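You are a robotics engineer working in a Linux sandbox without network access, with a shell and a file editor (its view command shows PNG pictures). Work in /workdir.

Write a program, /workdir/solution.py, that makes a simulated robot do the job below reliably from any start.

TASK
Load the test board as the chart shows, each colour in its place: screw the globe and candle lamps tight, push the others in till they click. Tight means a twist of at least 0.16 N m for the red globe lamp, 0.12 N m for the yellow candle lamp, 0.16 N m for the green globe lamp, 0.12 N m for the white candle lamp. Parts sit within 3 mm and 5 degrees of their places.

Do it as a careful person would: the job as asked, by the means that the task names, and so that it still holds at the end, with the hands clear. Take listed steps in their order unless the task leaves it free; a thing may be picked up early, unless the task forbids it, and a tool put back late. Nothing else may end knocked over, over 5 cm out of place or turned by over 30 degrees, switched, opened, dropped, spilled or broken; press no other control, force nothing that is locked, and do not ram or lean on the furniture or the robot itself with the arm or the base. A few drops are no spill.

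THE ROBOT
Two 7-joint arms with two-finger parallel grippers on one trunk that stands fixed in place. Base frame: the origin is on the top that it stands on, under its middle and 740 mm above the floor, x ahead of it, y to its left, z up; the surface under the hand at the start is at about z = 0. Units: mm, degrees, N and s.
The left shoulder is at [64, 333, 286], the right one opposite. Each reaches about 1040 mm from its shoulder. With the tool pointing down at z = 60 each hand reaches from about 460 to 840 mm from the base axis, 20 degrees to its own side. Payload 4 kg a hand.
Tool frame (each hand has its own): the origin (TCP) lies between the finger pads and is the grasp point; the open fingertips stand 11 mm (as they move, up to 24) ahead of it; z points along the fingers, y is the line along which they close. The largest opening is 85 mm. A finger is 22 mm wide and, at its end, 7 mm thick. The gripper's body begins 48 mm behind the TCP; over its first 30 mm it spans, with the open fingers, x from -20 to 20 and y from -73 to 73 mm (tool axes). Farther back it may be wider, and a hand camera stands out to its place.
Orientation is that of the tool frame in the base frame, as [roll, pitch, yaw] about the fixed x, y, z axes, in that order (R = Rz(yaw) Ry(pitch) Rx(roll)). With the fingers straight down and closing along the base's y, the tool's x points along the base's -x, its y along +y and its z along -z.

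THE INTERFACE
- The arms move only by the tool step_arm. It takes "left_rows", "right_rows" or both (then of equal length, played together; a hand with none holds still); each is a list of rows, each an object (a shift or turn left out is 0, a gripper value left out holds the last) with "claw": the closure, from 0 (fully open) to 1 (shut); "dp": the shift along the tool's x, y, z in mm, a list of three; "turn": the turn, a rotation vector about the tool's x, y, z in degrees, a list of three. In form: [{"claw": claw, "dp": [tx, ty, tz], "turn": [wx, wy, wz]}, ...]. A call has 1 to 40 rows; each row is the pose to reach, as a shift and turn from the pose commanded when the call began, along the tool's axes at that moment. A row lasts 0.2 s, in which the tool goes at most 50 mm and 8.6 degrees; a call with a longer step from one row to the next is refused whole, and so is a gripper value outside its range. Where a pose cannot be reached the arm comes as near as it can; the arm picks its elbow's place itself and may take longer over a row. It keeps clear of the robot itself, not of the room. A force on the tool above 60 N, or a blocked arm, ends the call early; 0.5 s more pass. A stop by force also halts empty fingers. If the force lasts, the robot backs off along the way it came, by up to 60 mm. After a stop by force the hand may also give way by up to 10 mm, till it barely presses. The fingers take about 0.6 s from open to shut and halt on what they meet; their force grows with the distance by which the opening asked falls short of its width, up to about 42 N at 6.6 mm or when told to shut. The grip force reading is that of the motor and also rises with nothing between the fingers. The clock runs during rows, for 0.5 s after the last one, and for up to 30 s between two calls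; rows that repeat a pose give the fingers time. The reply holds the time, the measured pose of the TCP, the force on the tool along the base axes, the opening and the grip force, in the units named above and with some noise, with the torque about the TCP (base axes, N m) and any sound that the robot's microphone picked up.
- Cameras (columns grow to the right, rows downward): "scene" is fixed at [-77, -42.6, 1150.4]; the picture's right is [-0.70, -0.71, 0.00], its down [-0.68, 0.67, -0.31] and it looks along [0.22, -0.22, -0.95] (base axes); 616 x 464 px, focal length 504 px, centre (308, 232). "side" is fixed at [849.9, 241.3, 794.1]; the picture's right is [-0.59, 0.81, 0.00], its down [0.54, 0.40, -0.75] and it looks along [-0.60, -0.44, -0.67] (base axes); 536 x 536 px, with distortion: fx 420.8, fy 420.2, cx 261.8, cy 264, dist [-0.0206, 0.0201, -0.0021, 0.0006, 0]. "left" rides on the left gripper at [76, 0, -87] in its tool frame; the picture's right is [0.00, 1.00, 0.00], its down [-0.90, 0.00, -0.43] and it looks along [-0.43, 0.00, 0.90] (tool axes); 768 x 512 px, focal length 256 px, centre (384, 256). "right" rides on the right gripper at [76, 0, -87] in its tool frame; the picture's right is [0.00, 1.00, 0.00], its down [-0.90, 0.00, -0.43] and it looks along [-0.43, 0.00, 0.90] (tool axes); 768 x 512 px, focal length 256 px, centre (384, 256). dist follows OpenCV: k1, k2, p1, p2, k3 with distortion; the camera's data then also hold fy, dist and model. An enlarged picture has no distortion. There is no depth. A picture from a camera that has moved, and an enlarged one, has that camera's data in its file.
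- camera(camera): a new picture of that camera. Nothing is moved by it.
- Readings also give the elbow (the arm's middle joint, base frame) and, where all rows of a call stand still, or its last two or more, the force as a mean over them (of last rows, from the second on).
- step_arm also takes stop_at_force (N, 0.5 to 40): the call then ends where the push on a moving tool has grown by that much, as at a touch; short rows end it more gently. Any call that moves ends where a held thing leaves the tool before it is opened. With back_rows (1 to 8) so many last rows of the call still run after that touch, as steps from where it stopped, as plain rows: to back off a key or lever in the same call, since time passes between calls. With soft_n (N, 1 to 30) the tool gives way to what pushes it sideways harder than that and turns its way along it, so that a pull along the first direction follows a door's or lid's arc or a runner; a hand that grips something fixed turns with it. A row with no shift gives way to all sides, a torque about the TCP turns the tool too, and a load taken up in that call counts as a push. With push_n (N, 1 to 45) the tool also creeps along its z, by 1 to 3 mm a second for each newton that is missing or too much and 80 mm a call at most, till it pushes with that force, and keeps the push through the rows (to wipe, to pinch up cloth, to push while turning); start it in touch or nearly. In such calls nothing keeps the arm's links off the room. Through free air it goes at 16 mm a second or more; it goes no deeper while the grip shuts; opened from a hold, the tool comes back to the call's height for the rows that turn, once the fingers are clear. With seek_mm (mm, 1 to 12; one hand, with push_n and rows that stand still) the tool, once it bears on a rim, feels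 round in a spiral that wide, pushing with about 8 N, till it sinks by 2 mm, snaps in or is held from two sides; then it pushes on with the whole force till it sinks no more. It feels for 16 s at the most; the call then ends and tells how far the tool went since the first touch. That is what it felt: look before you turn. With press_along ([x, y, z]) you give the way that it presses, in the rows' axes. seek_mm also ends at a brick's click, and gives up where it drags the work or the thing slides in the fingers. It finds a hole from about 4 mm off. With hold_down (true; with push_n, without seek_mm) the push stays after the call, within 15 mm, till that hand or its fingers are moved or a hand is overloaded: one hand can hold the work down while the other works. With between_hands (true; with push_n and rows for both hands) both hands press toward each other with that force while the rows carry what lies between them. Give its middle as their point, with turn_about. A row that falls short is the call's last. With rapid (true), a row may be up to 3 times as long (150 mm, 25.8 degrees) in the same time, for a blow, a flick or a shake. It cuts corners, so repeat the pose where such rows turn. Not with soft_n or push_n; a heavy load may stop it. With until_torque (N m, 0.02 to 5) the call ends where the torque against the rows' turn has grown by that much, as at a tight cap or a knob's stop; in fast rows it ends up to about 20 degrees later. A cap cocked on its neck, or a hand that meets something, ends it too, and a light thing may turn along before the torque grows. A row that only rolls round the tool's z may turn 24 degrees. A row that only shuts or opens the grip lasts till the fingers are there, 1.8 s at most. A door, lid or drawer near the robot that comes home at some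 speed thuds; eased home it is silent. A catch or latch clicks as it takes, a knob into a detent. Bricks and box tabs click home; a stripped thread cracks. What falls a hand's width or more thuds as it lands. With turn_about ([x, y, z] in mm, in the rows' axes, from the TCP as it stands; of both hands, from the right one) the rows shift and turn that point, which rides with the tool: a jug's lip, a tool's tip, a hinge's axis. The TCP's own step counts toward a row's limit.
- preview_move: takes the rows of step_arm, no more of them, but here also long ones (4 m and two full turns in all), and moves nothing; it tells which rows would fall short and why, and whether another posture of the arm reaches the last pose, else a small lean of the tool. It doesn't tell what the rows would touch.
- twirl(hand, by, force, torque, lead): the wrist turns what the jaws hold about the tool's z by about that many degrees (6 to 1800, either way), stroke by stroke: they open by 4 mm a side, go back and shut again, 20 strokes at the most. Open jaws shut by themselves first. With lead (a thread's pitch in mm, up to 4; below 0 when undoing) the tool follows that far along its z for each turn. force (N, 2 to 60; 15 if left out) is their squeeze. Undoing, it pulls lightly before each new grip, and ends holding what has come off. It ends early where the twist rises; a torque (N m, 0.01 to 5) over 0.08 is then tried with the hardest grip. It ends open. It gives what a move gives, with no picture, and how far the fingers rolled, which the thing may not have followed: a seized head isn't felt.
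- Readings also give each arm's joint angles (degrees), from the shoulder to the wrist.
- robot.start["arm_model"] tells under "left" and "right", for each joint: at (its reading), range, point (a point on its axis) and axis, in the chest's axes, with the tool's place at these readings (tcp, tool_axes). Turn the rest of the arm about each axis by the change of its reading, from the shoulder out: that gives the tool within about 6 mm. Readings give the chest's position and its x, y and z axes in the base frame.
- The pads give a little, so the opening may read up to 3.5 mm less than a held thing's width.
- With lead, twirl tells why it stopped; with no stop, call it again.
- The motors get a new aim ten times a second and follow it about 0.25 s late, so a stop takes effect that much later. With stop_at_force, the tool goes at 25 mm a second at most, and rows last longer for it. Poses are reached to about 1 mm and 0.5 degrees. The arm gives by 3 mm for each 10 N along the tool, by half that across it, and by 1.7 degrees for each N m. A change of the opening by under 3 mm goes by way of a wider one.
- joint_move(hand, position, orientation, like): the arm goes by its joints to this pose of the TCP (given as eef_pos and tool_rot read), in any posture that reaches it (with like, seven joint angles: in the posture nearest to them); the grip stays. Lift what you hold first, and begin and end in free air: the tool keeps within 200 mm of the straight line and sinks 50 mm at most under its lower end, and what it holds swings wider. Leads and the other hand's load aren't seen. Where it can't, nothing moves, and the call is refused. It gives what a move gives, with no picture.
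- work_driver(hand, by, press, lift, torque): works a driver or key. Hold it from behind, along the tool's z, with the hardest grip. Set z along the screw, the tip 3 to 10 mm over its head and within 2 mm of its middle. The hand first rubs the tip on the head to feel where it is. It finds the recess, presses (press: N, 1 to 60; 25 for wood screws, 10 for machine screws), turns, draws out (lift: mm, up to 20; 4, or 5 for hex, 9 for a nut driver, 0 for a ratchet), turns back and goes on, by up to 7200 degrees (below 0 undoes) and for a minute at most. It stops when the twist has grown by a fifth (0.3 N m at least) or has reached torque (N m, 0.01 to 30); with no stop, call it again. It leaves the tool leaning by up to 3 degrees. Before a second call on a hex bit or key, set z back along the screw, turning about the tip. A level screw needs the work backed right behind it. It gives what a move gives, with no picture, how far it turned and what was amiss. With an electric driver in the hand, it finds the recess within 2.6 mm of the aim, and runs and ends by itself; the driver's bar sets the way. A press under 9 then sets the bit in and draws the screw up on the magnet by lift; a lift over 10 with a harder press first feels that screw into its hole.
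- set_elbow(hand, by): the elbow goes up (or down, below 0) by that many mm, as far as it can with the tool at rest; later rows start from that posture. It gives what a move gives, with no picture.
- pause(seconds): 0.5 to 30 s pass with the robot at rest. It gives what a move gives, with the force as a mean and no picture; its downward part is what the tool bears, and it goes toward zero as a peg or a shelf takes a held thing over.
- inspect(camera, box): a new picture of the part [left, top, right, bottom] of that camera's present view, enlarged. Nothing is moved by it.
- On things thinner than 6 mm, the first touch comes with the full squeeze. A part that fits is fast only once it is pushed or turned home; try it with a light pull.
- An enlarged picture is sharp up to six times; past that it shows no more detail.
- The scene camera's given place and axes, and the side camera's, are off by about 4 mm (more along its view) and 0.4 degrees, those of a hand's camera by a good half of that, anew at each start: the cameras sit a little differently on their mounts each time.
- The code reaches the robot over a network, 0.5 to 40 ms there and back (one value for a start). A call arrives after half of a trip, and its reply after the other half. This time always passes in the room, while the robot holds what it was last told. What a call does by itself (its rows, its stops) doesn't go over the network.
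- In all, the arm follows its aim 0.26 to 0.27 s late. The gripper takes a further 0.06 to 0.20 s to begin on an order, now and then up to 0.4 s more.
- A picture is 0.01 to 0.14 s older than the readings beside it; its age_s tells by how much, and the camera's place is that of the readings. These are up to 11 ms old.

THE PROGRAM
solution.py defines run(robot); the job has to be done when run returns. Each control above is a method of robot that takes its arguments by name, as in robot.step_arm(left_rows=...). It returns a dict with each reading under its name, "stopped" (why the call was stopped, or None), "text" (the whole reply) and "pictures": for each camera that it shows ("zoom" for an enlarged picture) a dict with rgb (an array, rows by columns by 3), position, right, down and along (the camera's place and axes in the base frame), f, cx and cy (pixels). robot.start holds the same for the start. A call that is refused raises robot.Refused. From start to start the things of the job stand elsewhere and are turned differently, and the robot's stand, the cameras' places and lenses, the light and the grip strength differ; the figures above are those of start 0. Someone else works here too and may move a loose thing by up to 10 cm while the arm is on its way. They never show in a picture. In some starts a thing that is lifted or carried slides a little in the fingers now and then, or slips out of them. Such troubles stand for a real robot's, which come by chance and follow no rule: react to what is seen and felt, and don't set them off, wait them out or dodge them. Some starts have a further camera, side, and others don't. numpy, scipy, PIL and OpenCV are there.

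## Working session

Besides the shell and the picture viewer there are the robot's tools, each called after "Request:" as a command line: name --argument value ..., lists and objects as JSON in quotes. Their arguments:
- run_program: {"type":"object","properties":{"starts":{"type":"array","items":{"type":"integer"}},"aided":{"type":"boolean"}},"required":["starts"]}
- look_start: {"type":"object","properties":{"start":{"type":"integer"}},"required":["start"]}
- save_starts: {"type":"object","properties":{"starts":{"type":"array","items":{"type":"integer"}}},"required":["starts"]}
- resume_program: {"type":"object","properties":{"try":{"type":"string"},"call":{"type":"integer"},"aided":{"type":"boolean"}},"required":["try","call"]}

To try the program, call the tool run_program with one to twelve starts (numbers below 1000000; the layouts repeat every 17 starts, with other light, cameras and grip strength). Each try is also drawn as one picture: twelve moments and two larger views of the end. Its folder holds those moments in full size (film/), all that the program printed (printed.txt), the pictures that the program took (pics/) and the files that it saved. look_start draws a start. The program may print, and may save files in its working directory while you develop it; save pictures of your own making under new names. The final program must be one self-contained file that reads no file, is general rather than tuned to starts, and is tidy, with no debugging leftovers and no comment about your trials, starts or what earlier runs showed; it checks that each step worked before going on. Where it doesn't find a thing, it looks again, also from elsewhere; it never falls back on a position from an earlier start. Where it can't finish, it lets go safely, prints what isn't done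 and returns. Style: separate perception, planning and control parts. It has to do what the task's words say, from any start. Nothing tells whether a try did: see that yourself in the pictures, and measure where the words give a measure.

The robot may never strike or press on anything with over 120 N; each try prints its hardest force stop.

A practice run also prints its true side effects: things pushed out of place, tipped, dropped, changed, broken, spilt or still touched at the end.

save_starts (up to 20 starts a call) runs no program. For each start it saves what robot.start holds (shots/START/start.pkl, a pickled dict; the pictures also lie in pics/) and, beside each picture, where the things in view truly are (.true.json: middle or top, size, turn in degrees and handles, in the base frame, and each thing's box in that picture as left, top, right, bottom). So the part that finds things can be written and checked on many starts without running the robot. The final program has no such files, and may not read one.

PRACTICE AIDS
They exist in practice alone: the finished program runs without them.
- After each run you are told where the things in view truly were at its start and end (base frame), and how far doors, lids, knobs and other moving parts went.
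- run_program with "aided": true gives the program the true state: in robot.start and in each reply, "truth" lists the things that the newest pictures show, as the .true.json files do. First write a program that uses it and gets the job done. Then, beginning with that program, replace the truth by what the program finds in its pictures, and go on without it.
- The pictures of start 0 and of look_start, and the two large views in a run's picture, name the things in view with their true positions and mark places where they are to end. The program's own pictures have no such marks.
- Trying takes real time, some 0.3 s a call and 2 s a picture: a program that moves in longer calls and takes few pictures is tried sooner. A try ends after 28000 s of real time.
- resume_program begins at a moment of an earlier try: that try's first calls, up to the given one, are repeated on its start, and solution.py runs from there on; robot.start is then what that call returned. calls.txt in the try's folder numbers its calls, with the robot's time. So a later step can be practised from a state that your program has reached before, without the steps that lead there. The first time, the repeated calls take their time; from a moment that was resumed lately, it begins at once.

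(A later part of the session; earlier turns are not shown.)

```bash
cd /workdir; cat src/00_base.py src/15_world.py src/40_head.py src/41_arm.py src/42_route.py src/44_looks.py
```

```text
"""Loads a lamp test board as its chart shows, with two arms and their hand cameras.

Parts of this file: geometry and the shapes of things, perception, planning, control, the job.
Lengths are in mm, angles in degrees, and a pose is a 4 x 4 matrix in the robot's base frame.
"""
import collections
import contextlib
import copy
import functools
import heapq
import itertools
from dataclasses import dataclass, field, replace

import cv2
import numpy as np
from scipy import ndimage
from scipy.optimize import least_squares
from scipy.spatial import ConvexHull
from scipy.spatial.transform import Rotation

# ======================================================================================
# Geometry
# ======================================================================================

X_AXIS, Y_AXIS, UP = np.eye(3)
SIDES = ("left", "right")


def first(pair):
    return pair[0]


def norm(v):
    return np.linalg.norm(v, axis=-1)


def unit(v):
    return v / np.maximum(norm(v), 1e-9)[..., None]


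def wrap(angle, period=360.0):
    return (angle + period / 2) % period - period / 2


def heading(v):
    return np.degrees(np.arctan2(v[..., 1], v[..., 0]))


def angle_between(a, b):
    return np.degrees(np.arccos(np.clip((unit(a) * unit(b)).sum(-1), -1, 1)))


def pose(position=(0, 0, 0), axes=np.eye(3)):
    result = np.eye(4)
    result[:3, :3], result[:3, 3] = axes, position
    return result


def turn(vector, about=(0, 0, 0)):
    """The turn by a rotation vector about a point."""
    axes = cv2.Rodrigues(np.radians(np.asarray(vector, float)))[0]
    return pose(about - axes @ about, axes)


def turn_vector(T):
    return Rotation.from_matrix(T[:3, :3]).as_rotvec(degrees=True)


def unwound(vectors):
    """A series of rotation vectors that goes on smoothly where it passes half a turn."""
    series = [np.zeros(3)]
    for v in vectors:
        series.append(min((v, v - 360 * unit(v)), key=lambda w: norm(w - series[-1])))
    return series[1:]


def swing(a, b):
    """Rotation vector of the smallest turn that takes direction a to b."""
    axis = np.cross(a, b)
    return unit(axis if norm(axis) > 1e-9 else np.cross(a, (0.3, 0.5, 0.8))) * angle_between(a, b)


def flat_pose(x, y, yaw=0.0, z=0.0):
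    return pose((x, y, z)) @ turn(UP * yaw)


def raised(T, height):
    return pose(UP * height) @ T


def inverse(T):
    return pose(-T[:3, 3] @ T[:3, :3], T[:3, :3].T)


def place(T, points):
    """Points given in the frame T (or in each of a stack of frames), in the outer frame."""
    points = np.asarray(points, float)
    shift = T[..., :3, 3]
    return points @ np.swapaxes(T[..., :3, :3], -1, -2) + (shift if points.ndim == 1 else shift[..., None, :])


def grid(*axes):
    return np.stack(np.meshgrid(*axes, indexing="ij"), -1).reshape(-1, len(axes)).astype(float)


def spaced(low, high, step):
    return np.linspace(low, high, int(np.ceil((high - low) / step)) + 1)


@dataclass(eq=False)
class Solid:
    """A box or a cylinder along its z, grown all round by a radius."""
    pose: np.ndarray
    half: tuple
    radius: float = 0.0
    round: bool = False

    def moved(self, T):
        return Solid(T @ self.pose, self.half, self.radius, self.round)

    def grown(self, margin):
        return replace(self, radius=self.radius + margin)

    def distance(self, points):
        local = np.abs((points - self.pose[:3, 3]) @ self.pose[:3, :3])
        if self.round:
            beyond = np.stack([norm(local[..., :2]) - self.half[0], local[..., 2] - self.half[2]], -1)
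        else:
            beyond = local - self.half
        return norm(np.maximum(beyond, 0)) + np.minimum(beyond.max(-1), 0) - self.radius

    def corners(self):
        """Points whose convex hull is the solid, or a little more."""
        if self.round or self.radius:
            around = np.radians(np.arange(0, 360, 22.5))
            r, h = self.half[0] + self.radius, self.half[2] + 0.7 * self.radius
            return place(self.pose, [(r * np.cos(a), r * np.sin(a), z) for a in around for z in (-h, h)])
        return place(self.pose, grid(*[(-h, h) for h in self.half]))


def box(x, y, z):
    """The box between two bounds on each axis."""
    bounds = np.array([x, y, z], float)
    return Solid(pose(bounds.mean(1)), tuple(np.ptp(bounds, axis=1) / 2))


def cylinder(radius, z, x=0.0, y=0.0):
    return Solid(pose((x, y, np.mean(z))), (radius, radius, np.ptp(z) / 2), round=True)


def rod(a, b, radius):
    along = np.subtract(b, a)
    return Solid(pose(np.add(a, b) / 2) @ turn(swing(UP, along)), (0, 0, norm(along) / 2), radius)


class Obstacles:
    """A set of solids that tells how far points are from them."""

    def __init__(self, solids):
        self.solids = list(solids)
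        centres = np.array([s.pose[:3, 3] for s in self.solids]).reshape(-1, 3)
        reach = np.array([np.abs(s.pose[:3, :3]) @ s.half + s.radius for s in self.solids]).reshape(-1, 3)
        self.low, self.high = centres - reach, centres + reach

    def distance(self, points, limit=30.0):
        """The distance of each point from the nearest solid, up to a limit."""
        flat = points.reshape(-1, 3)
        result = np.full(len(flat), float(limit))
        x, y, z = np.ascontiguousarray(flat.T)
        near = (self.low - limit < flat.max(0)).all(1) & (self.high + limit > flat.min(0)).all(1)
        for i in np.flatnonzero(near):
            low, high = self.low[i] - limit, self.high[i] + limit
            close = np.flatnonzero((z < high[2]) & (y > low[1]) & (y < high[1]) & (x > low[0]) & (x < high[0]))
            if len(close):
                result[close] = np.minimum(result[close], self.solids[i].distance(flat[close]))
        return result.reshape(points.shape[:-1])

    def hides(self, eye, points):
        """Whether a solid lies between an eye (or each of a column of eyes) and each of the points."""
        shares = np.linspace(0, 1, 60)[1:-1, None] ** 1.5
        return (self.distance(points[..., None, :] + shares * (eye - points)[..., None, :], 1.0) < 0).any(-1)


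FEW_TRIES, MANY_TRIES, MOST_TRIES = 3, 6, 10     # setbacks with one lamp


@dataclass(eq=False)
class Lamp:
    kind: Kind
    colour: str
    pose: np.ndarray = None     # None while its place is not known
    last_seen: np.ndarray = None
    ruled_out: list = field(default_factory=list)      # poses in which a close look did not show it
    socket: int = None
    threaded: bool = False      # whether its thread has taken in its socket
    felt_home: bool = False     # whether it has clicked in or got tight
    done: bool = False
    blocked: bool = False       # whether no way to move it was found with the other lamps where they are
    tries: int = 0

    def __str__(self):
        return f"{self.colour} {self.kind.name} lamp"

    @property
    def points(self):
        return place(self.pose, self.kind.surface[0][:40])

    def lose(self, position=None):
        """Forgets its pose, and keeps the place near which to look for it."""
        self.last_seen = place(self.pose, self.kind.heart) if position is None else position
        self.pose, self.threaded, self.done = None, False, False


def stands(T):
    return T[2, 2] > 0.99


def face_down(T):
    return T[2, 2] < -0.8


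def plumb(T):
    return abs(T[2, 2]) > 0.99


def straightened(T, about):
    """A pose that is nearly plumb made exactly so; any other pose as it is."""
    return turn(swing(T[:3, 2], UP * T[2, 2]), place(T, about)) @ T if plumb(T) else T


@dataclass(eq=False)
class World:
    """What is known about the things on the bench."""
    columns: list               # the solids on which the arms stand
    board: np.ndarray = None
    chart: np.ndarray = None
    crate: np.ndarray = None
    carriers: list = field(default_factory=list)
    lamps: list = field(default_factory=lambda: [Lamp(k, colour) for k in KINDS for colour in k.colours])

    def seat(self, lamp):
        """The pose of a lamp that is home in its socket."""
        _, x, y = SOCKETS[lamp.socket]
        return self.board @ flat_pose(x, y, 90, SEAT_HEIGHT)

    def twin(self, lamp):
        return next(other for other in self.lamps if other.colour == TWIN[lamp.colour])

    def height_in_socket(self, lamp):
        """How far a lamp that stands in its own socket is above its seat; None if it is elsewhere."""
        offset = lamp.pose[:3, 3] - self.seat(lamp)[:3, 3]
        inside = norm(offset[:2]) < 5 and lamp.pose[2, 3] < lamp.kind.socket_top - 4 and lamp.pose[2, 2] > 0.97
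        return offset[2] if inside else None

    def is_early(self, lamp):
        """Whether a lamp is one to push in while there are still lamps to screw in."""
        return not lamp.kind.lead and any(other.kind.lead and not other.done and other.tries < MANY_TRIES
                                          and not other.blocked for other in self.lamps)

    def lies_by_threads(self, lamp):
        """Whether a lamp lies where it would be hard to get at once the threaded sockets are loaded."""
        threads = place(self.board, [(x, y, 0) for kind, x, y in SOCKETS if kind.lead])
        return not stands(lamp.pose) and norm((lamp.points[:, None] - threads)[..., :2]).min() < 110

    def solids(self, without=(), socket=None, board=True):
        """All solids on the bench, leaving out some lamps, the socket with a number, or the whole board."""
        sockets = [solid for i, solid in enumerate(SOCKET_SOLIDS) if i != socket]
        things = [(self.board if board else None, BOARD_SOLIDS + sockets)]
        things += [(self.chart, CHART_SOLIDS), (self.crate, CRATE_SOLIDS)]
        things += [(carrier, CARRIER_SOLIDS) for carrier in self.carriers]
        things += [(lamp.pose, lamp.kind.solids) for lamp in self.lamps if lamp not in without]
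        return POST_SOLIDS + [solid.moved(T) for T, solids in things if T is not None for solid in solids]

    def surroundings(self):
        """The bench itself, the space beyond its left end, and space in which things not yet found may be."""
        solids = [box((-500, 1500), (-2000, 2000), (-100, 0)), box((BENCH_X[1], 800), (-2000, 2000), (0, 100))]
        if self.board is not None:
            solids.append(box((-500, 1500), self.board[1, 3] + BENCH_HALF_WIDTH + np.array([50, 500]), (0, 1500)))
        if self.chart is None:
            solids.append(box((440, 800), (-2000, 2000), (0, 270)))
        return solids


# ======================================================================================
# Planning
# ======================================================================================

ROW_SHIFT, ROW_TURN = 45.0, 8.0     # the most that the tool moves in one row
SURVEY_HEIGHT, SWING_HEIGHT = 340.0, 400.0
PARKING_RADIUS, PARKING_HEIGHT = 250.0, 460.0     # of an idle hand, from its arm's foot
LOOK_HEIGHTS = (160.0, 240.0, SURVEY_HEIGHT)
# How the tool may lean from a lamp's top toward its base:
LEANS = (0, *(sign * a for a in (12, 24, 36, 45, 54, 63, 76, 90, 110, 124, 138) for sign in (1, -1)))
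LIFT, HOVER = 20.0, 40.0            # how far a lamp is above its first and its last place when it is carried
EASY, AWKWARD = 2.0, 6.5            # costs of a transfer
ROBOT_MARGIN = 9.0                  # that the robot keeps between a hand and its own parts
LEAST_ROOM, GRAZE = 1.2, 1.5        # between the fingers and other things; by how much they may seem to overlap
RELEASE_GAP = 12.0                  # by which the jaws open to let go


class ArmModel:
    """The kinematics of one arm. It predicts the postures that the arm takes along a path."""

    def __init__(self, start, side):
        model = start["arm_model"][side]
        chest = pose(start["chest position"], np.transpose(start["chest axes"]))
        self.zero, self.limits = np.array(model["at"]), np.array(model["range"])
        self.points = place(chest, model["point"])
        self.axes = unit(np.array(model["axis"]) @ chest[:3, :3].T)
        self.tool = chest @ pose(model["tcp"], np.transpose(model["tool_axes"]))
        self.foot = self.points[0] * (1, 1, 0)
        self.shoulder = self.foot + UP * self.points[1, 2]
        self.upper, self.fore, self.last = norm(np.diff([*self.points[1::2], self.tool[:3, 3]], axis=0))
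        self.column = cylinder(48, (0, self.shoulder[2]), *self.foot[:2])
        self.own_space = cylinder(100, (self.shoulder[2] - 60, 700), *self.foot[:2])     # where its upper arm is

    def forward(self, joints):
        """The tool's pose, and a point on each joint's axis with its direction."""
        turns = Rotation.from_rotvec(self.axes * np.radians(joints - self.zero)[:, None]).as_matrix()
        points, axes, R, shift = np.empty((7, 3)), np.empty((7, 3)), np.eye(3), np.zeros(3)
        for i in range(7):
            points[i], axes[i] = R @ self.points[i] + shift, R @ self.axes[i]
            R = R @ turns[i]
            shift = points[i] - R @ self.points[i]
        return pose(shift, R) @ self.tool, points, axes

    def follow(self, joints, path):
        """Joint angles at the end of a path and (shoulder, elbow, wrist) along it, or None if it fails."""
        joints, bones = np.array(joints, float), []
        low, high = self.limits.T + np.array([[2.0], [-2.0]])
        low, high = np.minimum(low, joints), np.maximum(high, joints)
        tool, points, axes = self.forward(joints)
        for goal in path:
            before = joints
            for attempt in range(5):
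                error = np.r_[(goal[:3, 3] - tool[:3, 3]) / 1000,
                              cv2.Rodrigues(goal[:3, :3] @ tool[:3, :3].T)[0].ravel()]
                if norm(error[:3]) < 0.001 and norm(error[3:]) < 0.005:
                    break
                free = np.ones(7)
                free[[0, 2, 4]] = ((joints > low) & (joints < high))[[0, 2, 4]] | (attempt == 0)
                J = np.r_[np.cross(axes, tool[:3, 3] - points).T / 1000, axes.T] * free
                step = np.degrees(J.T @ np.linalg.solve(J @ J.T + 1e-6 * np.eye(6), error))
                joints = joints + step
                joints[[0, 2, 4]] = np.clip(joints, low, high)[[0, 2, 4]]
                tool, points, axes = self.forward(joints)
            else:
                return None
            if (joints < low).any() or (joints > high).any() or np.abs(joints - before).max() > 45:
                return None
            bones.append(points[1::2])
        return joints, np.array(bones)

    def strain(self, tools):
        """How near tool poses take the arm to its limits with the elbow up: 0 is easy, from 1 on it fails."""
        along = tools[..., :3, 2]
        reach = tools[..., :3, 3] - self.last * along - self.shoulder
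        length, line = norm(reach), unit(reach)
        part = (self.upper ** 2 - self.fore ** 2 + length ** 2) / (2 * length)
        height = np.sqrt(np.maximum(self.upper ** 2 - part ** 2, 0))
        elbow = line * part[..., None] + unit(UP - line * line[..., 2:]) * height[..., None]
        bend = angle_between(reach - elbow, along)
        return np.max([(290 - length) / 38, (length - 670) / 55, (bend - 95) / 20, (22 - bend) / 30,
                       (np.abs(self.roll(tools)) - 110) / 62, 0 * length], axis=0)

    def roll(self, tools):
        """The tool's roll from the easiest one, in which its camera faces away from the arm's foot."""
        along, camera = tools[..., :3, 2], tools[..., :3, 0]
        level = camera - (along - UP) * (camera[..., 2] / (along[..., 2] - 1))[..., None]
        return wrap(heading(tools[..., :3, 3] - self.last * along - self.foot) - heading(level))

    def upright(self, position, roll=0.0):
        """The tool pose at a position with the fingers straight down."""
        return pose(position) @ turn(UP * (heading(position - self.foot) - roll)) @ turn(X_AXIS * 180)

    def posture(self, tool):
        """Joint angles with the elbow up for an easy tool pose."""
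        ahead = np.array([0, 10, 0, 90, 0, 80, 0.0])
        return self.follow(ahead, sweep(self.forward(ahead)[0], tool, pivot=self.foot))[0]

    def viewpoints(self):
        """Easy tool poses above the bench from which to look."""
        places = [self.foot + place(turn(UP * bearing), (radius, 0, height)) for bearing in range(-100, 101, 10)
                  for radius in range(260, 680, 45) for height in LOOK_HEIGHTS]
        tools = np.array([self.upright(position, roll) for position in places for roll in range(-120, 121, 30)])
        return tools[(self.strain(tools) < 0.5) & (tools[:, 0, 3] > 60)]

    def elbow_drop(self, joints):
        """How far the elbow is swung from its highest place, in degrees."""
        shoulder, elbow, wrist = self.forward(joints)[1][1::2]
        line = unit(wrist - shoulder)
        return angle_between(np.cross(line, elbow - shoulder), np.cross(line, UP))

    def solids(self, joints):
        """The arm above its column, with the hand."""
        tool, points, _ = self.forward(joints)
        chain = [*points[1::2], place(tool, (0, 0, -95))]
        return ([rod(a, b, r) for a, b, r in zip(chain, chain[1:], (58, 52, 46))]
                + [box((-22, 22), (-75, 75), (-100, 24)).moved(tool), box((0, 96), (-47, 47), (-180, -76)).moved(tool)])


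def sweep(a, b, extra_turns=0, pivot=None, shift=ROW_SHIFT, angle=ROW_TURN):
    """Tool poses from a (left out) to b: straight, or on an arc round a pivot."""
    lean = swing(a[:3, 2], b[:3, 2])
    twist = turn_vector(inverse(turn(lean) @ a) @ b)[2] + 360 * extra_turns
    if pivot is None:
        def position(s):
            return a[:3, 3] + s * (b[:3, 3] - a[:3, 3])
    else:
        p, q = a[:3, 3] - pivot, b[:3, 3] - pivot

        def position(s):
            radius, height, bearing = np.dot((1 - s, s), [(norm(v[:2]), v[2], heading(v)) for v in (p, q)])
            return pivot + place(turn(UP * bearing), (radius, 0, height))
    speed = 8 * norm(np.diff([position(s) for s in np.linspace(0, 1, 9)], axis=0)).max()
    count = int(np.ceil(max(speed / shift, np.hypot(norm(lean), twist) / angle, 1)))
    return [pose(position(s), (turn(lean * s) @ a @ turn(UP * twist * s))[:3, :3])
            for s in np.arange(1, count + 1) / count]


@dataclass(eq=False)
class ArmState:
    tool: np.ndarray
    joints: np.ndarray
    opening: float


class Router:
    """Finds paths that an arm can follow clear of the things, of the robot's post and of the other arm.
    approves(path) is a second opinion on a path that starts from the arm's present state."""

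    def __init__(self, world, model, other_arm, without=(), socket=None, approves=lambda path: True):
        self.model, self.approves = model, approves
        things = world.solids(without, socket) + world.surroundings()
        robot = list(other_arm) + world.columns
        self.for_links = Obstacles(things + [solid for solid in robot if solid is not model.column])
        self.for_hand = Obstacles(things + [solid.grown(ROBOT_MARGIN) for solid in robot] + [model.own_space])

    def with_solids(self, solids):
        router = copy.copy(self)
        router.for_hand = Obstacles(self.for_hand.solids + solids)
        return router

    def clearance(self, tools, opening, load=None, limit=15.0):
        """The least distance from any obstacle of the hand, with the points of its load, at these poses."""
        points = hand_points(round(opening))
        if load is not None:
            points = np.vstack([points, load])
        return self.for_hand.distance(place(np.asarray(tools), points), limit).min()

    def follow(self, joints, path):
        """The joint angles at the end of a path, or None if the arm can't follow it with its links clear."""
        result = self.model.follow(joints, path)
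        if result is None:
            return None
        joints, bones = result
        shares = np.linspace(0, 1, 9)[:, None, None, None]
        links = bones[:, :2] + shares * (bones[:, 1:] - bones[:, :2])
        return joints if self.for_links.distance(links, 75.0).min() > 70 else None

    def routes(self, state, goal, load=None, margins=(12.0, 5.0)):
        """Yields paths that go up or down to some level, cross there and go on to a goal, as (poses, last joint
        angles). Between two high poses they may cross directly."""
        start = state.tool
        low, high = sorted((start[2, 3], goal[2, 3]))
        high = min(high, SURVEY_HEIGHT)
        levels = [high + rise for rise in (0, 25, 50, 80, 120, 170, 230, 300) if high + rise < 450]
        levels += list(spaced(low, high, 70)[-2::-1]) if high > low + 50 else []
        corners = [(start, goal)] * int(low > LOOK_HEIGHTS[0] - 10)
        corners += [(raised(start, z - start[2, 3]), raised(goal, z - goal[2, 3])) for z in levels]
        for margin, (a, b) in itertools.product(margins, corners):
            if self.clearance([a, b], state.opening, load) < margin:
                continue
            for turns, pivot in itertools.product(self.turn_choices(a, b), (None, self.model.foot)):
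                crossing = sweep(a, b, turns, pivot)
                if self.model.strain(np.array(crossing)).max() > 1.3:
                    continue
                if self.clearance(sweep(a, b, turns, pivot, 20, 12), state.opening, load) < margin:
                    continue
                path = sweep(start, a) + [a] if abs(a[2, 3] - start[2, 3]) > 1 else []
                path += crossing + ([b] + sweep(b, goal) if abs(b[2, 3] - goal[2, 3]) > 1 else [])
                joints = self.follow(state.joints, path)
                if joints is not None:
                    yield path, joints

    def route(self, state, goal, load=None):
        return next(self.routes(state, goal, load), None)

    def way_to(self, state, goal, load=None):
        """A path from the arm's present state to a goal, an approved one if possible; or None."""
        routes = itertools.islice(self.routes(state, goal, load, (12.0, 5.0, 2.0)), 6)
        paths, others = itertools.tee(path for path, _ in routes)
        return next(filter(self.approves, paths), None) or next(others, None)

    @staticmethod
    def turn_choices(a, b):
        """The short way round, then the long way round."""
        twist = turn_vector(inverse(turn(swing(a[:3, 2], b[:3, 2])) @ a) @ b)[2]
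        return 0, -1 if twist > 0 else 1

    def first_reachable(self, state, goals, count=12):
        """The path to the first of some goals that is clear and has a route, or None."""
        clear = (goal for goal in goals if self.clearance([goal], state.opening, limit=25.0) > 20)
        routes = (self.route(state, goal) for goal in itertools.islice(clear, count))
        return next((route[0] for route in routes if route and self.approves(route[0])), None)

    def effort(self, state, tools):
        """About how many seconds it takes to get to each of some tool poses."""
        shift = tools[:, :3, 3] - state.tool[:3, 3]
        roll = np.abs(self.model.roll(tools) - self.model.roll(state.tool))
        return np.maximum(norm(shift[:, :2]) / 200, roll / 40) + np.abs(shift[:, 2]) / 200


@functools.lru_cache(maxsize=None)
def free_field():
    """For each pixel of a hand camera, how many pixels away the picture's rim or the open fingers are."""
    picture = dict(f=HAND_FOCAL, cx=HAND_PICTURE[0] / 2, cy=HAND_PICTURE[1] / 2, rgb=np.zeros((*HAND_PICTURE[::-1], 3)))
    free = ~View(picture, Optics(HAND_CAMERA), opening=FULL_OPENING).covered
    return ndimage.distance_transform_edt(np.pad(free[1:-1, 1:-1], 1))


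def foresee(tools, points):
    """For each tool pose and each point: the room around it in the hand camera's picture (mm), and its depth."""
    cameras = tools @ HAND_CAMERA
    local = (points - cameras[:, None, :3, 3]) @ cameras[:, :3, :3]
    depth = np.maximum(local[..., 2], 1.0)
    pixels = np.clip(HAND_FOCAL * local[..., :2] / depth[..., None] + HAND_PICTURE / 2, 0, HAND_PICTURE - 1).astype(int)
    return free_field()[pixels[..., 1], pixels[..., 0]] * depth / HAND_FOCAL, depth


def zoom_frame(tool, points, margin):
    """The part of a hand camera's picture that shows some points with a margin: [left, top, right, bottom]."""
    local = place(inverse(tool @ HAND_CAMERA), points)
    scale = HAND_FOCAL / np.maximum(local[:, 2:], 20.0)
    pixels = local[:, :2] * scale + HAND_PICTURE / 2
    low, high = (pixels - margin * scale).min(0), (pixels + margin * scale).max(0)
    size = np.round(HAND_PICTURE * np.clip(((high - low) / HAND_PICTURE).max(), 1 / 6, 1))
    corner = np.round(np.clip((low + high - size) / 2, 0, HAND_PICTURE - size))
    return [int(value) for value in (*corner, *(corner + size))]


def plan_overview(router, state, cells, need, visited):
    """A path to the viewpoint that best shows the cells still in need of a look, or None."""
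    tools = router.model.viewpoints
    tools = tools[tools[:, 2, 3] == SURVEY_HEIGHT]
    room, depth = foresee(tools, cells)
    steep = angle_between((tools @ HAND_CAMERA)[:, None, :3, 3] - cells, UP) < 55
    gain = ((room > 25) & (depth < 560) & steep) @ need
    for tool in visited:
        gain *= np.clip(norm(tools[:, :3, 3] - tool[:3, 3]) / 150, 0.2, 1)
    order = np.argsort(-gain / (6 + router.effort(state, tools)))
    return router.first_reachable(state, tools[order[gain[order] > 0.06 * len(cells)]])


def from_other_sides(views, centre):
    """A wish for a look: across the lines along which earlier views saw a point."""
    def cost(cameras):
        eyes = cameras[:, :3, 3]
        return sum(2.5 * np.cos(np.radians(heading(eyes - centre) - heading(view.eye - centre))) ** 2
                   + 4 * (norm(eyes - view.eye) < 60) for view in views)
    return cost


def turned_otherwise(views):
    """A wish for a look: with the camera turned away from how it was in earlier views."""
    return lambda cameras: sum(4 * np.maximum(cameras[:, :3, 0] @ view.pose[:3, 0], 0)
                               + 4 * (norm(cameras[:, :3, 3] - view.eye) < 60) for view in views)


def edge_on(T):
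    """A wish for a look: at the narrow side of the plug of a lamp in a pose."""
    return lambda cameras: np.minimum((off_edge(T, cameras[:, :3, 3]) / 10) ** 2, 8)


def plan_look(router, state, points, slant, wish, blockers, details):
    """A path to a viewpoint that shows some points from close by at about a slant from above, or None.
    Some details should not be hidden, and wish(poses of the camera) gives a further cost."""
    tools = router.model.viewpoints
    cameras = tools @ HAND_CAMERA
    sight = cameras[:, :3, 3] - points.mean(0)
    cost = 0.25 * router.effort(state, tools) + norm(sight) / 160 + ((angle_between(sight, UP) - slant) / 12) ** 2
    cost += wish(cameras)
    cost[foresee(tools, points)[0].min(1) < 20] = np.inf
    best = [i for i in np.argsort(cost)[:300] if cost[i] < np.inf]
    if not best:
        return None
    hidden = blockers.hides(cameras[best, None, :3, 3], details).mean(1)
    return router.first_reachable(state, tools[best][np.argsort(cost[best] + 7 * hidden)])


def plan_parking(world, model):
    """The state in which an idle arm is least in the way: drawn up, and turned outward as far as there is room."""
    room = Obstacles(world.surroundings())
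    for bearing in np.sign(model.foot[1]) * np.arange(60, -11, -10) * (world.board is not None):
        tool = model.upright(model.foot + place(turn(UP * bearing), (PARKING_RADIUS, 0, PARKING_HEIGHT)))
        if room.distance(place(tool, hand_points(round(FULL_OPENING)))).min() > 25:
            break
    return ArmState(tool, model.posture(tool), FULL_OPENING)


def stopovers(model):
    """Easy states high in front of an arm, by way of which it may change its posture."""
    for radius, bearing in ((400, -10), (330, -40), (480, -30)):
        offset = place(turn(UP * bearing * np.sign(model.foot[1])), (radius, 0, PARKING_HEIGHT))
        tool = model.upright(model.foot + offset)
        yield ArmState(tool, model.posture(tool), FULL_OPENING)
```

```bash
cd /workdir; cat src/60_control.py src/70_scout.py
```

```text
# ======================================================================================
# Control
# ======================================================================================

TOUCH_FORCE, PRESS_FORCE = 4.0, 14.0
SCREWING_SQUEEZE = 3.6      # mm; with this grip the pads slip on a lamp before it is overtightened


class Setback(Exception):
    """A step did not work as planned."""


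class Hand:
    """Moves one arm and keeps its newest readings."""

    def __init__(self, robot, side, readings):
        self.robot, self.side, self.readings = robot, side, readings
        self.model = ArmModel(robot.start, side)
        self.sounds = ""        # all that was heard since it was last cleared
        self.stuck = False      # whether its posture kept it from following a path

    def call(self, name, **arguments):
        try:
            reply = getattr(self.robot, name)(**arguments)
        except self.robot.Refused as refusal:
            raise Setback(f"a call was refused ({refusal})") from refusal
        self.readings.update(reply)
        self.sounds += str(reply.get("heard", ""))
        return reply

    def read(self, name):
        return np.array(self.readings[f"{self.side}_{name}"], float)

    @property
    def tool(self):
        return pose(self.read("eef_pos"), Rotation.from_euler("xyz", self.read("tool_rot"), degrees=True).as_matrix())

    @property
    def opening(self):
        return float(np.clip(self.read("width"), 0, FULL_OPENING))

    @property
    def state(self):
        return ArmState(self.tool, self.read("joint angles"), self.opening)

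    @property
    def solids(self):
        return self.model.solids(self.read("joint angles"))

    @property
    def cramped(self):
        """Whether the arm is stuck, has its shoulder joints wound far against each other, or its wrist flipped."""
        joints = self.read("joint angles")
        return self.stuck or abs(joints[2]) > 75 or joints[5] < 0

    def rows(self, path, opening=None):
        steps = inverse(self.tool) @ np.array(path)
        rows = [{"dp": T[:3, 3].tolist(), "turn": v.tolist()} for T, v in zip(steps, unwound(map(turn_vector, steps)))]
        if opening is not None:
            rows[0]["claw"] = float(np.clip(1 - opening / FULL_OPENING, 0, 1))
        return rows

    def play(self, rows, **options):
        """Runs rows; returns why they were stopped, or None."""
        return self.call("step_arm", **{f"{self.side}_rows": rows}, **options)["stopped"]

    def approves(self, path):
        """Asks the robot whether the arm would get along a path, as far as that stays short of a full turn."""
        rows = self.rows(path[::-(len(path) // 40 + 1)][::-1])
        rows = list(itertools.takewhile(lambda row: norm(row["turn"]) < 320, rows))
        try:
            return "every row is in reach" in self.call("preview_move", **{f"{self.side}_rows": rows})["text"]
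        except Setback:
            return True

    def travel(self, path, opening=None):
        """Follows a path through free air."""
        while path:
            turned = np.cumsum([0] + [norm(turn_vector(inverse(a) @ b)) for a, b in zip(path, path[1:30])])
            count = int((turned < 160).sum())
            stop = self.play(self.rows(sweep(self.tool, path[0], shift=49, angle=8.5) + path[1:count], opening))
            if stop:
                raise Setback(f"a move was stopped ({stop})")
            if not self.is_at(path[count - 1], 12.0):
                self.stuck = True
                raise Setback("the arm fell short of a pose")
            path, opening = path[count:], None

    def is_at(self, goal, within):
        """Whether the tool is within so many mm and degrees of a pose."""
        error = inverse(self.tool) @ goal
        return max(norm(error[:3, 3]), norm(turn_vector(error))) < within

    def rise(self, height=LOOK_HEIGHTS[0]):
        """Takes the fingers straight up until they are above all lamps, or as far as the arm can go."""
        path = plan_rise(self.model, self.state, height)
        if path and (stop := self.play(self.rows(path))):
            raise Setback(f"a move was stopped ({stop})")

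    def swing_to(self, state):
        """Moves the arm by its joints to a state high above the bench; returns whether it found a way."""
        angles = Rotation.from_matrix(state.tool[:3, :3]).as_euler("xyz", degrees=True)
        with contextlib.suppress(Setback):
            self.call("joint_move", hand=self.side, position=state.tool[:3, 3].tolist(), orientation=angles.tolist(),
                      like=state.joints.tolist())
            self.stuck = False
            return True
        return False

    def move_to(self, goal, step=25.0):
        self.travel(sweep(self.tool, goal, shift=step))

    def settle(self, goal, within=0.6, tries=3):
        """Corrects the tool's pose until it is close to a goal."""
        for _ in range(tries):
            if not self.is_at(goal, within):
                self.move_to(goal)

    def feel_to(self, goal, force=TOUCH_FORCE, step=4.0):
        """Moves slowly to a goal, or until it touches something; returns how many mm before the goal that was."""
        shift = max(step, norm(goal[:3, 3] - self.tool[:3, 3]) / 38)
        stop = self.play(self.rows(sweep(self.tool, goal, shift=shift)), stop_at_force=force)
        return norm(goal[:3, 3] - self.tool[:3, 3]) if stop else 0.0

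    def press_down(self, force, **options):
        self.play([{}] * 4, push_n=force, press_along=(-self.tool[2, :3]).tolist(), **options)

    def set_opening(self, opening):
        self.play(self.rows([self.tool], opening))

    def holds(self, width):
        return -5.0 < self.opening - width < 3.0

    def roll_by(self, angle, lead=0.0, **options):
        """Rolls the tool about its own z, going ahead by a lead for each turn; returns why it was stopped, or None."""
        angles = np.linspace(0, angle, int(abs(angle) / 15) + 2)[1:]
        return self.play([{"dp": [0, 0, lead * a / 360], "turn": [0, 0, a]} for a in angles], **options)

    def twist_further(self, angle):
        """Turns the tool on a little and returns the torque with which it then twists what it holds."""
        self.play([{"turn": [0, 0, angle]}] * 4)
        return -self.read("torque") @ self.tool[:3, 2]

    def tighten(self, angle, lead, torque):
        """Turns what is held by up to an angle, in small steps once it is snug; returns whether it got to a torque."""
        end, snug = self.model.roll(self.tool) + angle, False
        for _ in range(16):
            left = end - self.model.roll(self.tool)
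            if left < 4:
                break
            if not snug:
                snug = self.roll_by(left, lead, until_torque=0.1) is not None
            elif (twist := self.twist_further(3.5)) >= torque:
                return True
            else:
                snug = twist > 0.07
        return False

    def lift_elbow(self):
        if self.model.elbow_drop(self.read("joint angles")) > 35:
            self.call("set_elbow", hand=self.side, by=300)


class Eyes:
    """Takes pictures and makes views of them."""

    def __init__(self, robot, hands):
        self.robot, self.hands = robot, hands
        self.optics = {side: Optics(HAND_CAMERA) for side in SIDES}
        self.optics["scene"] = Optics(camera_pose(robot.start["pictures"]["scene"]))

    def view(self, camera, picture):
        arms = [solid for side, hand in self.hands.items() for solid in hand.solids[:2 if side == camera else None]]
        carrier = (self.hands[camera].tool, self.hands[camera].opening) if camera in SIDES else ()
        return View(picture, self.optics[camera], arms, *carrier)

    def wide(self, camera):
        return self.view(camera, self.robot.camera(camera=camera)["pictures"][camera])

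    def zoom(self, side, points, margin=12.0):
        """An enlarged view of some points, with a margin in mm around them."""
        frame = zoom_frame(self.hands[side].tool, points, margin)
        return self.view(side, self.robot.inspect(camera=side, box=frame)["pictures"]["zoom"])

    def balance(self, views):
        """Sets the colours of each camera from its wide views."""
        for optics in self.optics.values():
            optics.balance([view.rgb for view in views if view.optics is optics])
        for view in views:
            view.forget_labels()


# ======================================================================================
# The job
# ======================================================================================

class Cell:
    """The robot with what it knows of its bench."""

    def __init__(self, robot):
        readings = dict(robot.start)
        self.hands = {side: Hand(robot, side, readings) for side in SIDES}
        self.models = {side: hand.model for side, hand in self.hands.items()}
        self.eyes = Eyes(robot, self.hands)
        self.world = World([model.column for model in self.models.values()])
        self.active = None      # the side of the hand at work

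    def other(self, hand):
        return self.hands[SIDES[hand.side == SIDES[0]]]

    def router(self, hand, without=(), socket=None):
        return Router(self.world, hand.model, self.other(hand).solids, without, socket, hand.approves)

    def park(self, hand):
        """Draws an arm up and out of the way, and gives it an easy posture."""
        goal = plan_parking(self.world, hand.model)
        if not hand.is_at(goal.tool, 20.0):
            path = None if hand.stuck else self.router(hand).way_to(hand.state, goal.tool)
            hand.travel(path) if path else hand.rise(SWING_HEIGHT)
        if hand.cramped or not hand.is_at(goal.tool, 20.0):
            if not hand.swing_to(goal) and any(map(hand.swing_to, stopovers(hand.model))):
                hand.swing_to(goal)

    def engage(self, side):
        """Parks the other arm and returns the hand that is to work."""
        hand, self.active = self.hands[side], side
        self.park(self.other(hand))
        if hand.cramped:
            self.park(hand)
        hand.lift_elbow()
        return hand

    def nearest_hand(self, points):
        return self.engage(likely_side(self.models, points, self.active))


class Scout:
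    """Moves the cameras about to find the things on the bench and to measure them."""

    def __init__(self, cell):
        self.cell, self.world, self.eyes = cell, cell.world, cell.eyes
        self.visited = []

    def survey(self):
        """Finds the board, reads the chart and finds the lamps."""
        for hand in self.cell.hands.values():
            hand.rise(SURVEY_HEIGHT)
        views = [self.eyes.wide(camera) for camera in self.eyes.optics]
        self.eyes.balance(views)
        find_fixtures(self.world, views)
        views += self.overview(self.bench_cells())
        self.eyes.balance(views)
        find_fixtures(self.world, views)
        if self.world.board is None or self.world.chart is None:
            raise Setback("the board and its chart were not found")
        views += self.board_views()
        find_fixtures(self.world, views)
        calibrate(self.world, views)
        measure_chart(self.world, views)
        find_carriers(self.world, views)
        self.read_chart(views)
        for lamp in sorted(self.world.lamps, key=lambda lamp: (lamp.colour not in HUES, lamp.colour)):
            merit, T = LampSearch(self.world, lamp, views).find()
            lamp.pose = T if merit > DOUBTFUL else None

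    def bench_cells(self):
        middle, half = (0, 700) if self.world.board is None else (self.world.board[1, 3], 520)
        return grid(spaced(60, 560, 60), middle + spaced(-half, half, 60), [30])

    def overview(self, cells, close=False):
        """Yields views from new places until each of some cells has been shown about three times."""
        need = np.full(len(cells), 3.0)
        distances = {side: norm(cells - model.foot) for side, model in self.cell.models.items()}
        for side in sorted(SIDES, key=lambda side: distances[side].mean()):
            own = distances[side] < np.minimum(*distances.values()) + 150
            if not own.any() or need[own].mean() < 0.5:
                continue
            hand = self.cell.engage(side)
            for _ in range(6):
                state = replace(hand.state, opening=FULL_OPENING)
                path = plan_overview(self.cell.router(hand), state, cells[own], need[own], self.visited[-12:])
                if not path:
                    break
                hand.travel(path, FULL_OPENING)
                hand.lift_elbow()
                self.visited.append(hand.tool)
                view = self.eyes.zoom(side, cells, 40) if close else self.eyes.wide(side)
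                need = np.maximum(need - well_seen(view, cells), 0)
                yield view

    def look(self, hand, points, slant, wish, lamp=None):
        """Brings a hand's camera to where it sees some points, or a lamp's plug, well; returns whether it could."""
        blockers = Obstacles(self.world.solids([lamp]) + self.world.columns + self.cell.other(hand).solids)
        details = plug_points(lamp) if lamp and lamp.kind.plug_top else points
        state = replace(hand.state, opening=FULL_OPENING)
        path = plan_look(self.cell.router(hand), state, points, slant, wish, blockers, details)
        hand.travel(path, FULL_OPENING)
        return bool(path)

    def socket_tops(self):
        return place(self.world.board, [(x, y, kind.socket_top + 6) for kind, x, y in SOCKETS])

    def board_views(self):
        """Close views of the sockets from above by both hands, each with its camera turned three ways."""
        tops, views = self.socket_tops(), []
        for side in sorted(SIDES, key=lambda side: side != self.cell.active):
            hand, own = self.cell.engage(side), []
            near = tops[np.argsort(norm(tops - hand.model.foot))[:5]]
            for _ in range(3):
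                if self.look(hand, near, 15, turned_otherwise(own)):
                    own.append(self.eyes.zoom(side, near, 30))
            views += own
        return views

    def read_chart(self, views):
        cells = place(self.world.chart @ SHEET, [(x, y, 5) for x, y in CHART_CELLS])
        looks = []
        while not read_chart(self.world, looks or views):
            hand = self.cell.nearest_hand([self.world.board[:3, 3]])
            if len(looks) > 3 or not self.look(hand, cells, 55, from_other_sides(looks, cells.mean(0))):
                raise Setback("the chart could not be read")
            looks.append(self.eyes.zoom(hand.side, cells, 30))

    def find_again(self, lamp):
        """Looks for a lamp near its last place, then farther around, then all over the bench."""
        views, best = [], (0.0, None)
        for reach in (130.0, 300.0, None) if lamp.last_seen is not None else (None,):
            centre = reach and lamp.last_seen * (1, 1, 0)
            cells = centre + grid(*[np.linspace(-reach, reach, 5)] * 2, [30]) if reach else self.bench_cells()
            for view in self.overview(cells, close=True):
                views.append(view)
                if len(views) > 2:
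                    best = max(best, LampSearch(self.world, lamp, views).find(centre, reach), key=first)
                if best[0] > SURE:
                    break
            if best[0] > (LIKELY if reach else POSSIBLE):
                lamp.pose = best[1]
                return
        raise Setback(f"the {lamp} was not found")

    def missing(self, view, lamps):
        """Those of some lamps that a view doesn't show in their places."""
        near = [lamp for lamp in lamps if lamp.pose is not None and norm(lamp.pose[:3, 3] - view.eye) < 500]
        return [lamp for lamp in near if presence(self.world, lamp, view) < ABSENT]

    def examine(self, hand, lamp):
        """Measures a lamp from close by, from several sides if it lies or has a plug; returns the views."""
        kind, views = lamp.kind, []
        count = 3 if not stands(lamp.pose) else 2 if kind.plug_top else 1

        def look_at_lamp(wish):
            if not self.look(hand, lamp.points, 35 if count == 1 else 55, wish, lamp) and lamp.tries < MANY_TRIES:
                hand.stuck = True
                raise Setback(f"the camera did not get a close view of the {lamp}")
            if not views:
                self.check_others(self.eyes.wide(hand.side), lamp)
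            views.append(self.eyes.zoom(hand.side, lamp.points, 12 if stands(lamp.pose) else 25))
            self.check_presence(lamp, views[-1])

        while len(views) < 5:
            look_at_lamp(from_other_sides(views, lamp.points.mean(0)))
            if len(views) < count:
                continue
            if not stands(lamp.pose):
                merit, T = LampSearch(self.world, lamp, views).find(place(lamp.pose, kind.heart), 40.0)
                lamp.pose = T if merit > DOUBTFUL else lamp.pose
            self.measure(lamp, views)
            if not kind.plug_top:
                return views
            clearness, lamp.pose = find_plug(lamp, lamp.pose, views, obstacles_around(self.world, lamp))
            if clearness > CLEAR_PLUG:
                break
        look_at_lamp(edge_on(lamp.pose))
        lamp.pose = find_plug(lamp, lamp.pose, views, obstacles_around(self.world, lamp))[1]
        return views

    def check_others(self, view, lamp):
        """Makes sure that the other loose lamps are still where the paths take them to be."""
        moved = self.missing(view, [other for other in self.world.lamps
                                    if other is not lamp and not other.done and other.tries < FEW_TRIES])
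        for other in moved:
            other.tries += 1
            other.lose()
        if moved:
            raise Setback(f"the {moved[0]} is no longer where it was")

    def check_presence(self, lamp, view):
        if self.missing(view, [lamp]):
            lamp.lose()
            raise Setback(f"the {lamp} is no longer where it was")

    def measure(self, lamp, views):
        """Refines a lamp's pose, and makes sure that it is the lamp of that colour."""
        quality, T = measure_lamp(self.world, lamp, views)
        if quality < (FAIR_FIT if lamp.tries < FEW_TRIES else POOR_FIT):
            lamp.ruled_out += [lamp.pose] * bool(quality < POOR_FIT)
            lamp.lose()
            raise Setback(f"the {lamp} could not be measured")
        if colour_lead(lamp, T, views, obstacles_around(self.world, lamp)) < -0.4:
            twin = self.world.twin(lamp)
            lamp.lose(None if twin.done or twin.pose is None else twin.pose[:3, 3])
            twin.pose = twin.pose if twin.done else T
            raise Setback(f"the {twin} was taken for the {lamp}")
        lamp.pose = T

    def check_board(self):
        """Looks over the board once more and forgets the lamps that are not in their sockets after all."""
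        tops = self.socket_tops()
        hand = self.cell.nearest_hand(tops)
        if self.look(hand, tops + UP * 40, 15, turned_otherwise([])):
            for lamp in self.missing(self.eyes.zoom(hand.side, tops + UP * 40, 40), self.world.lamps):
                lamp.tries += 1
                lamp.lose()
```

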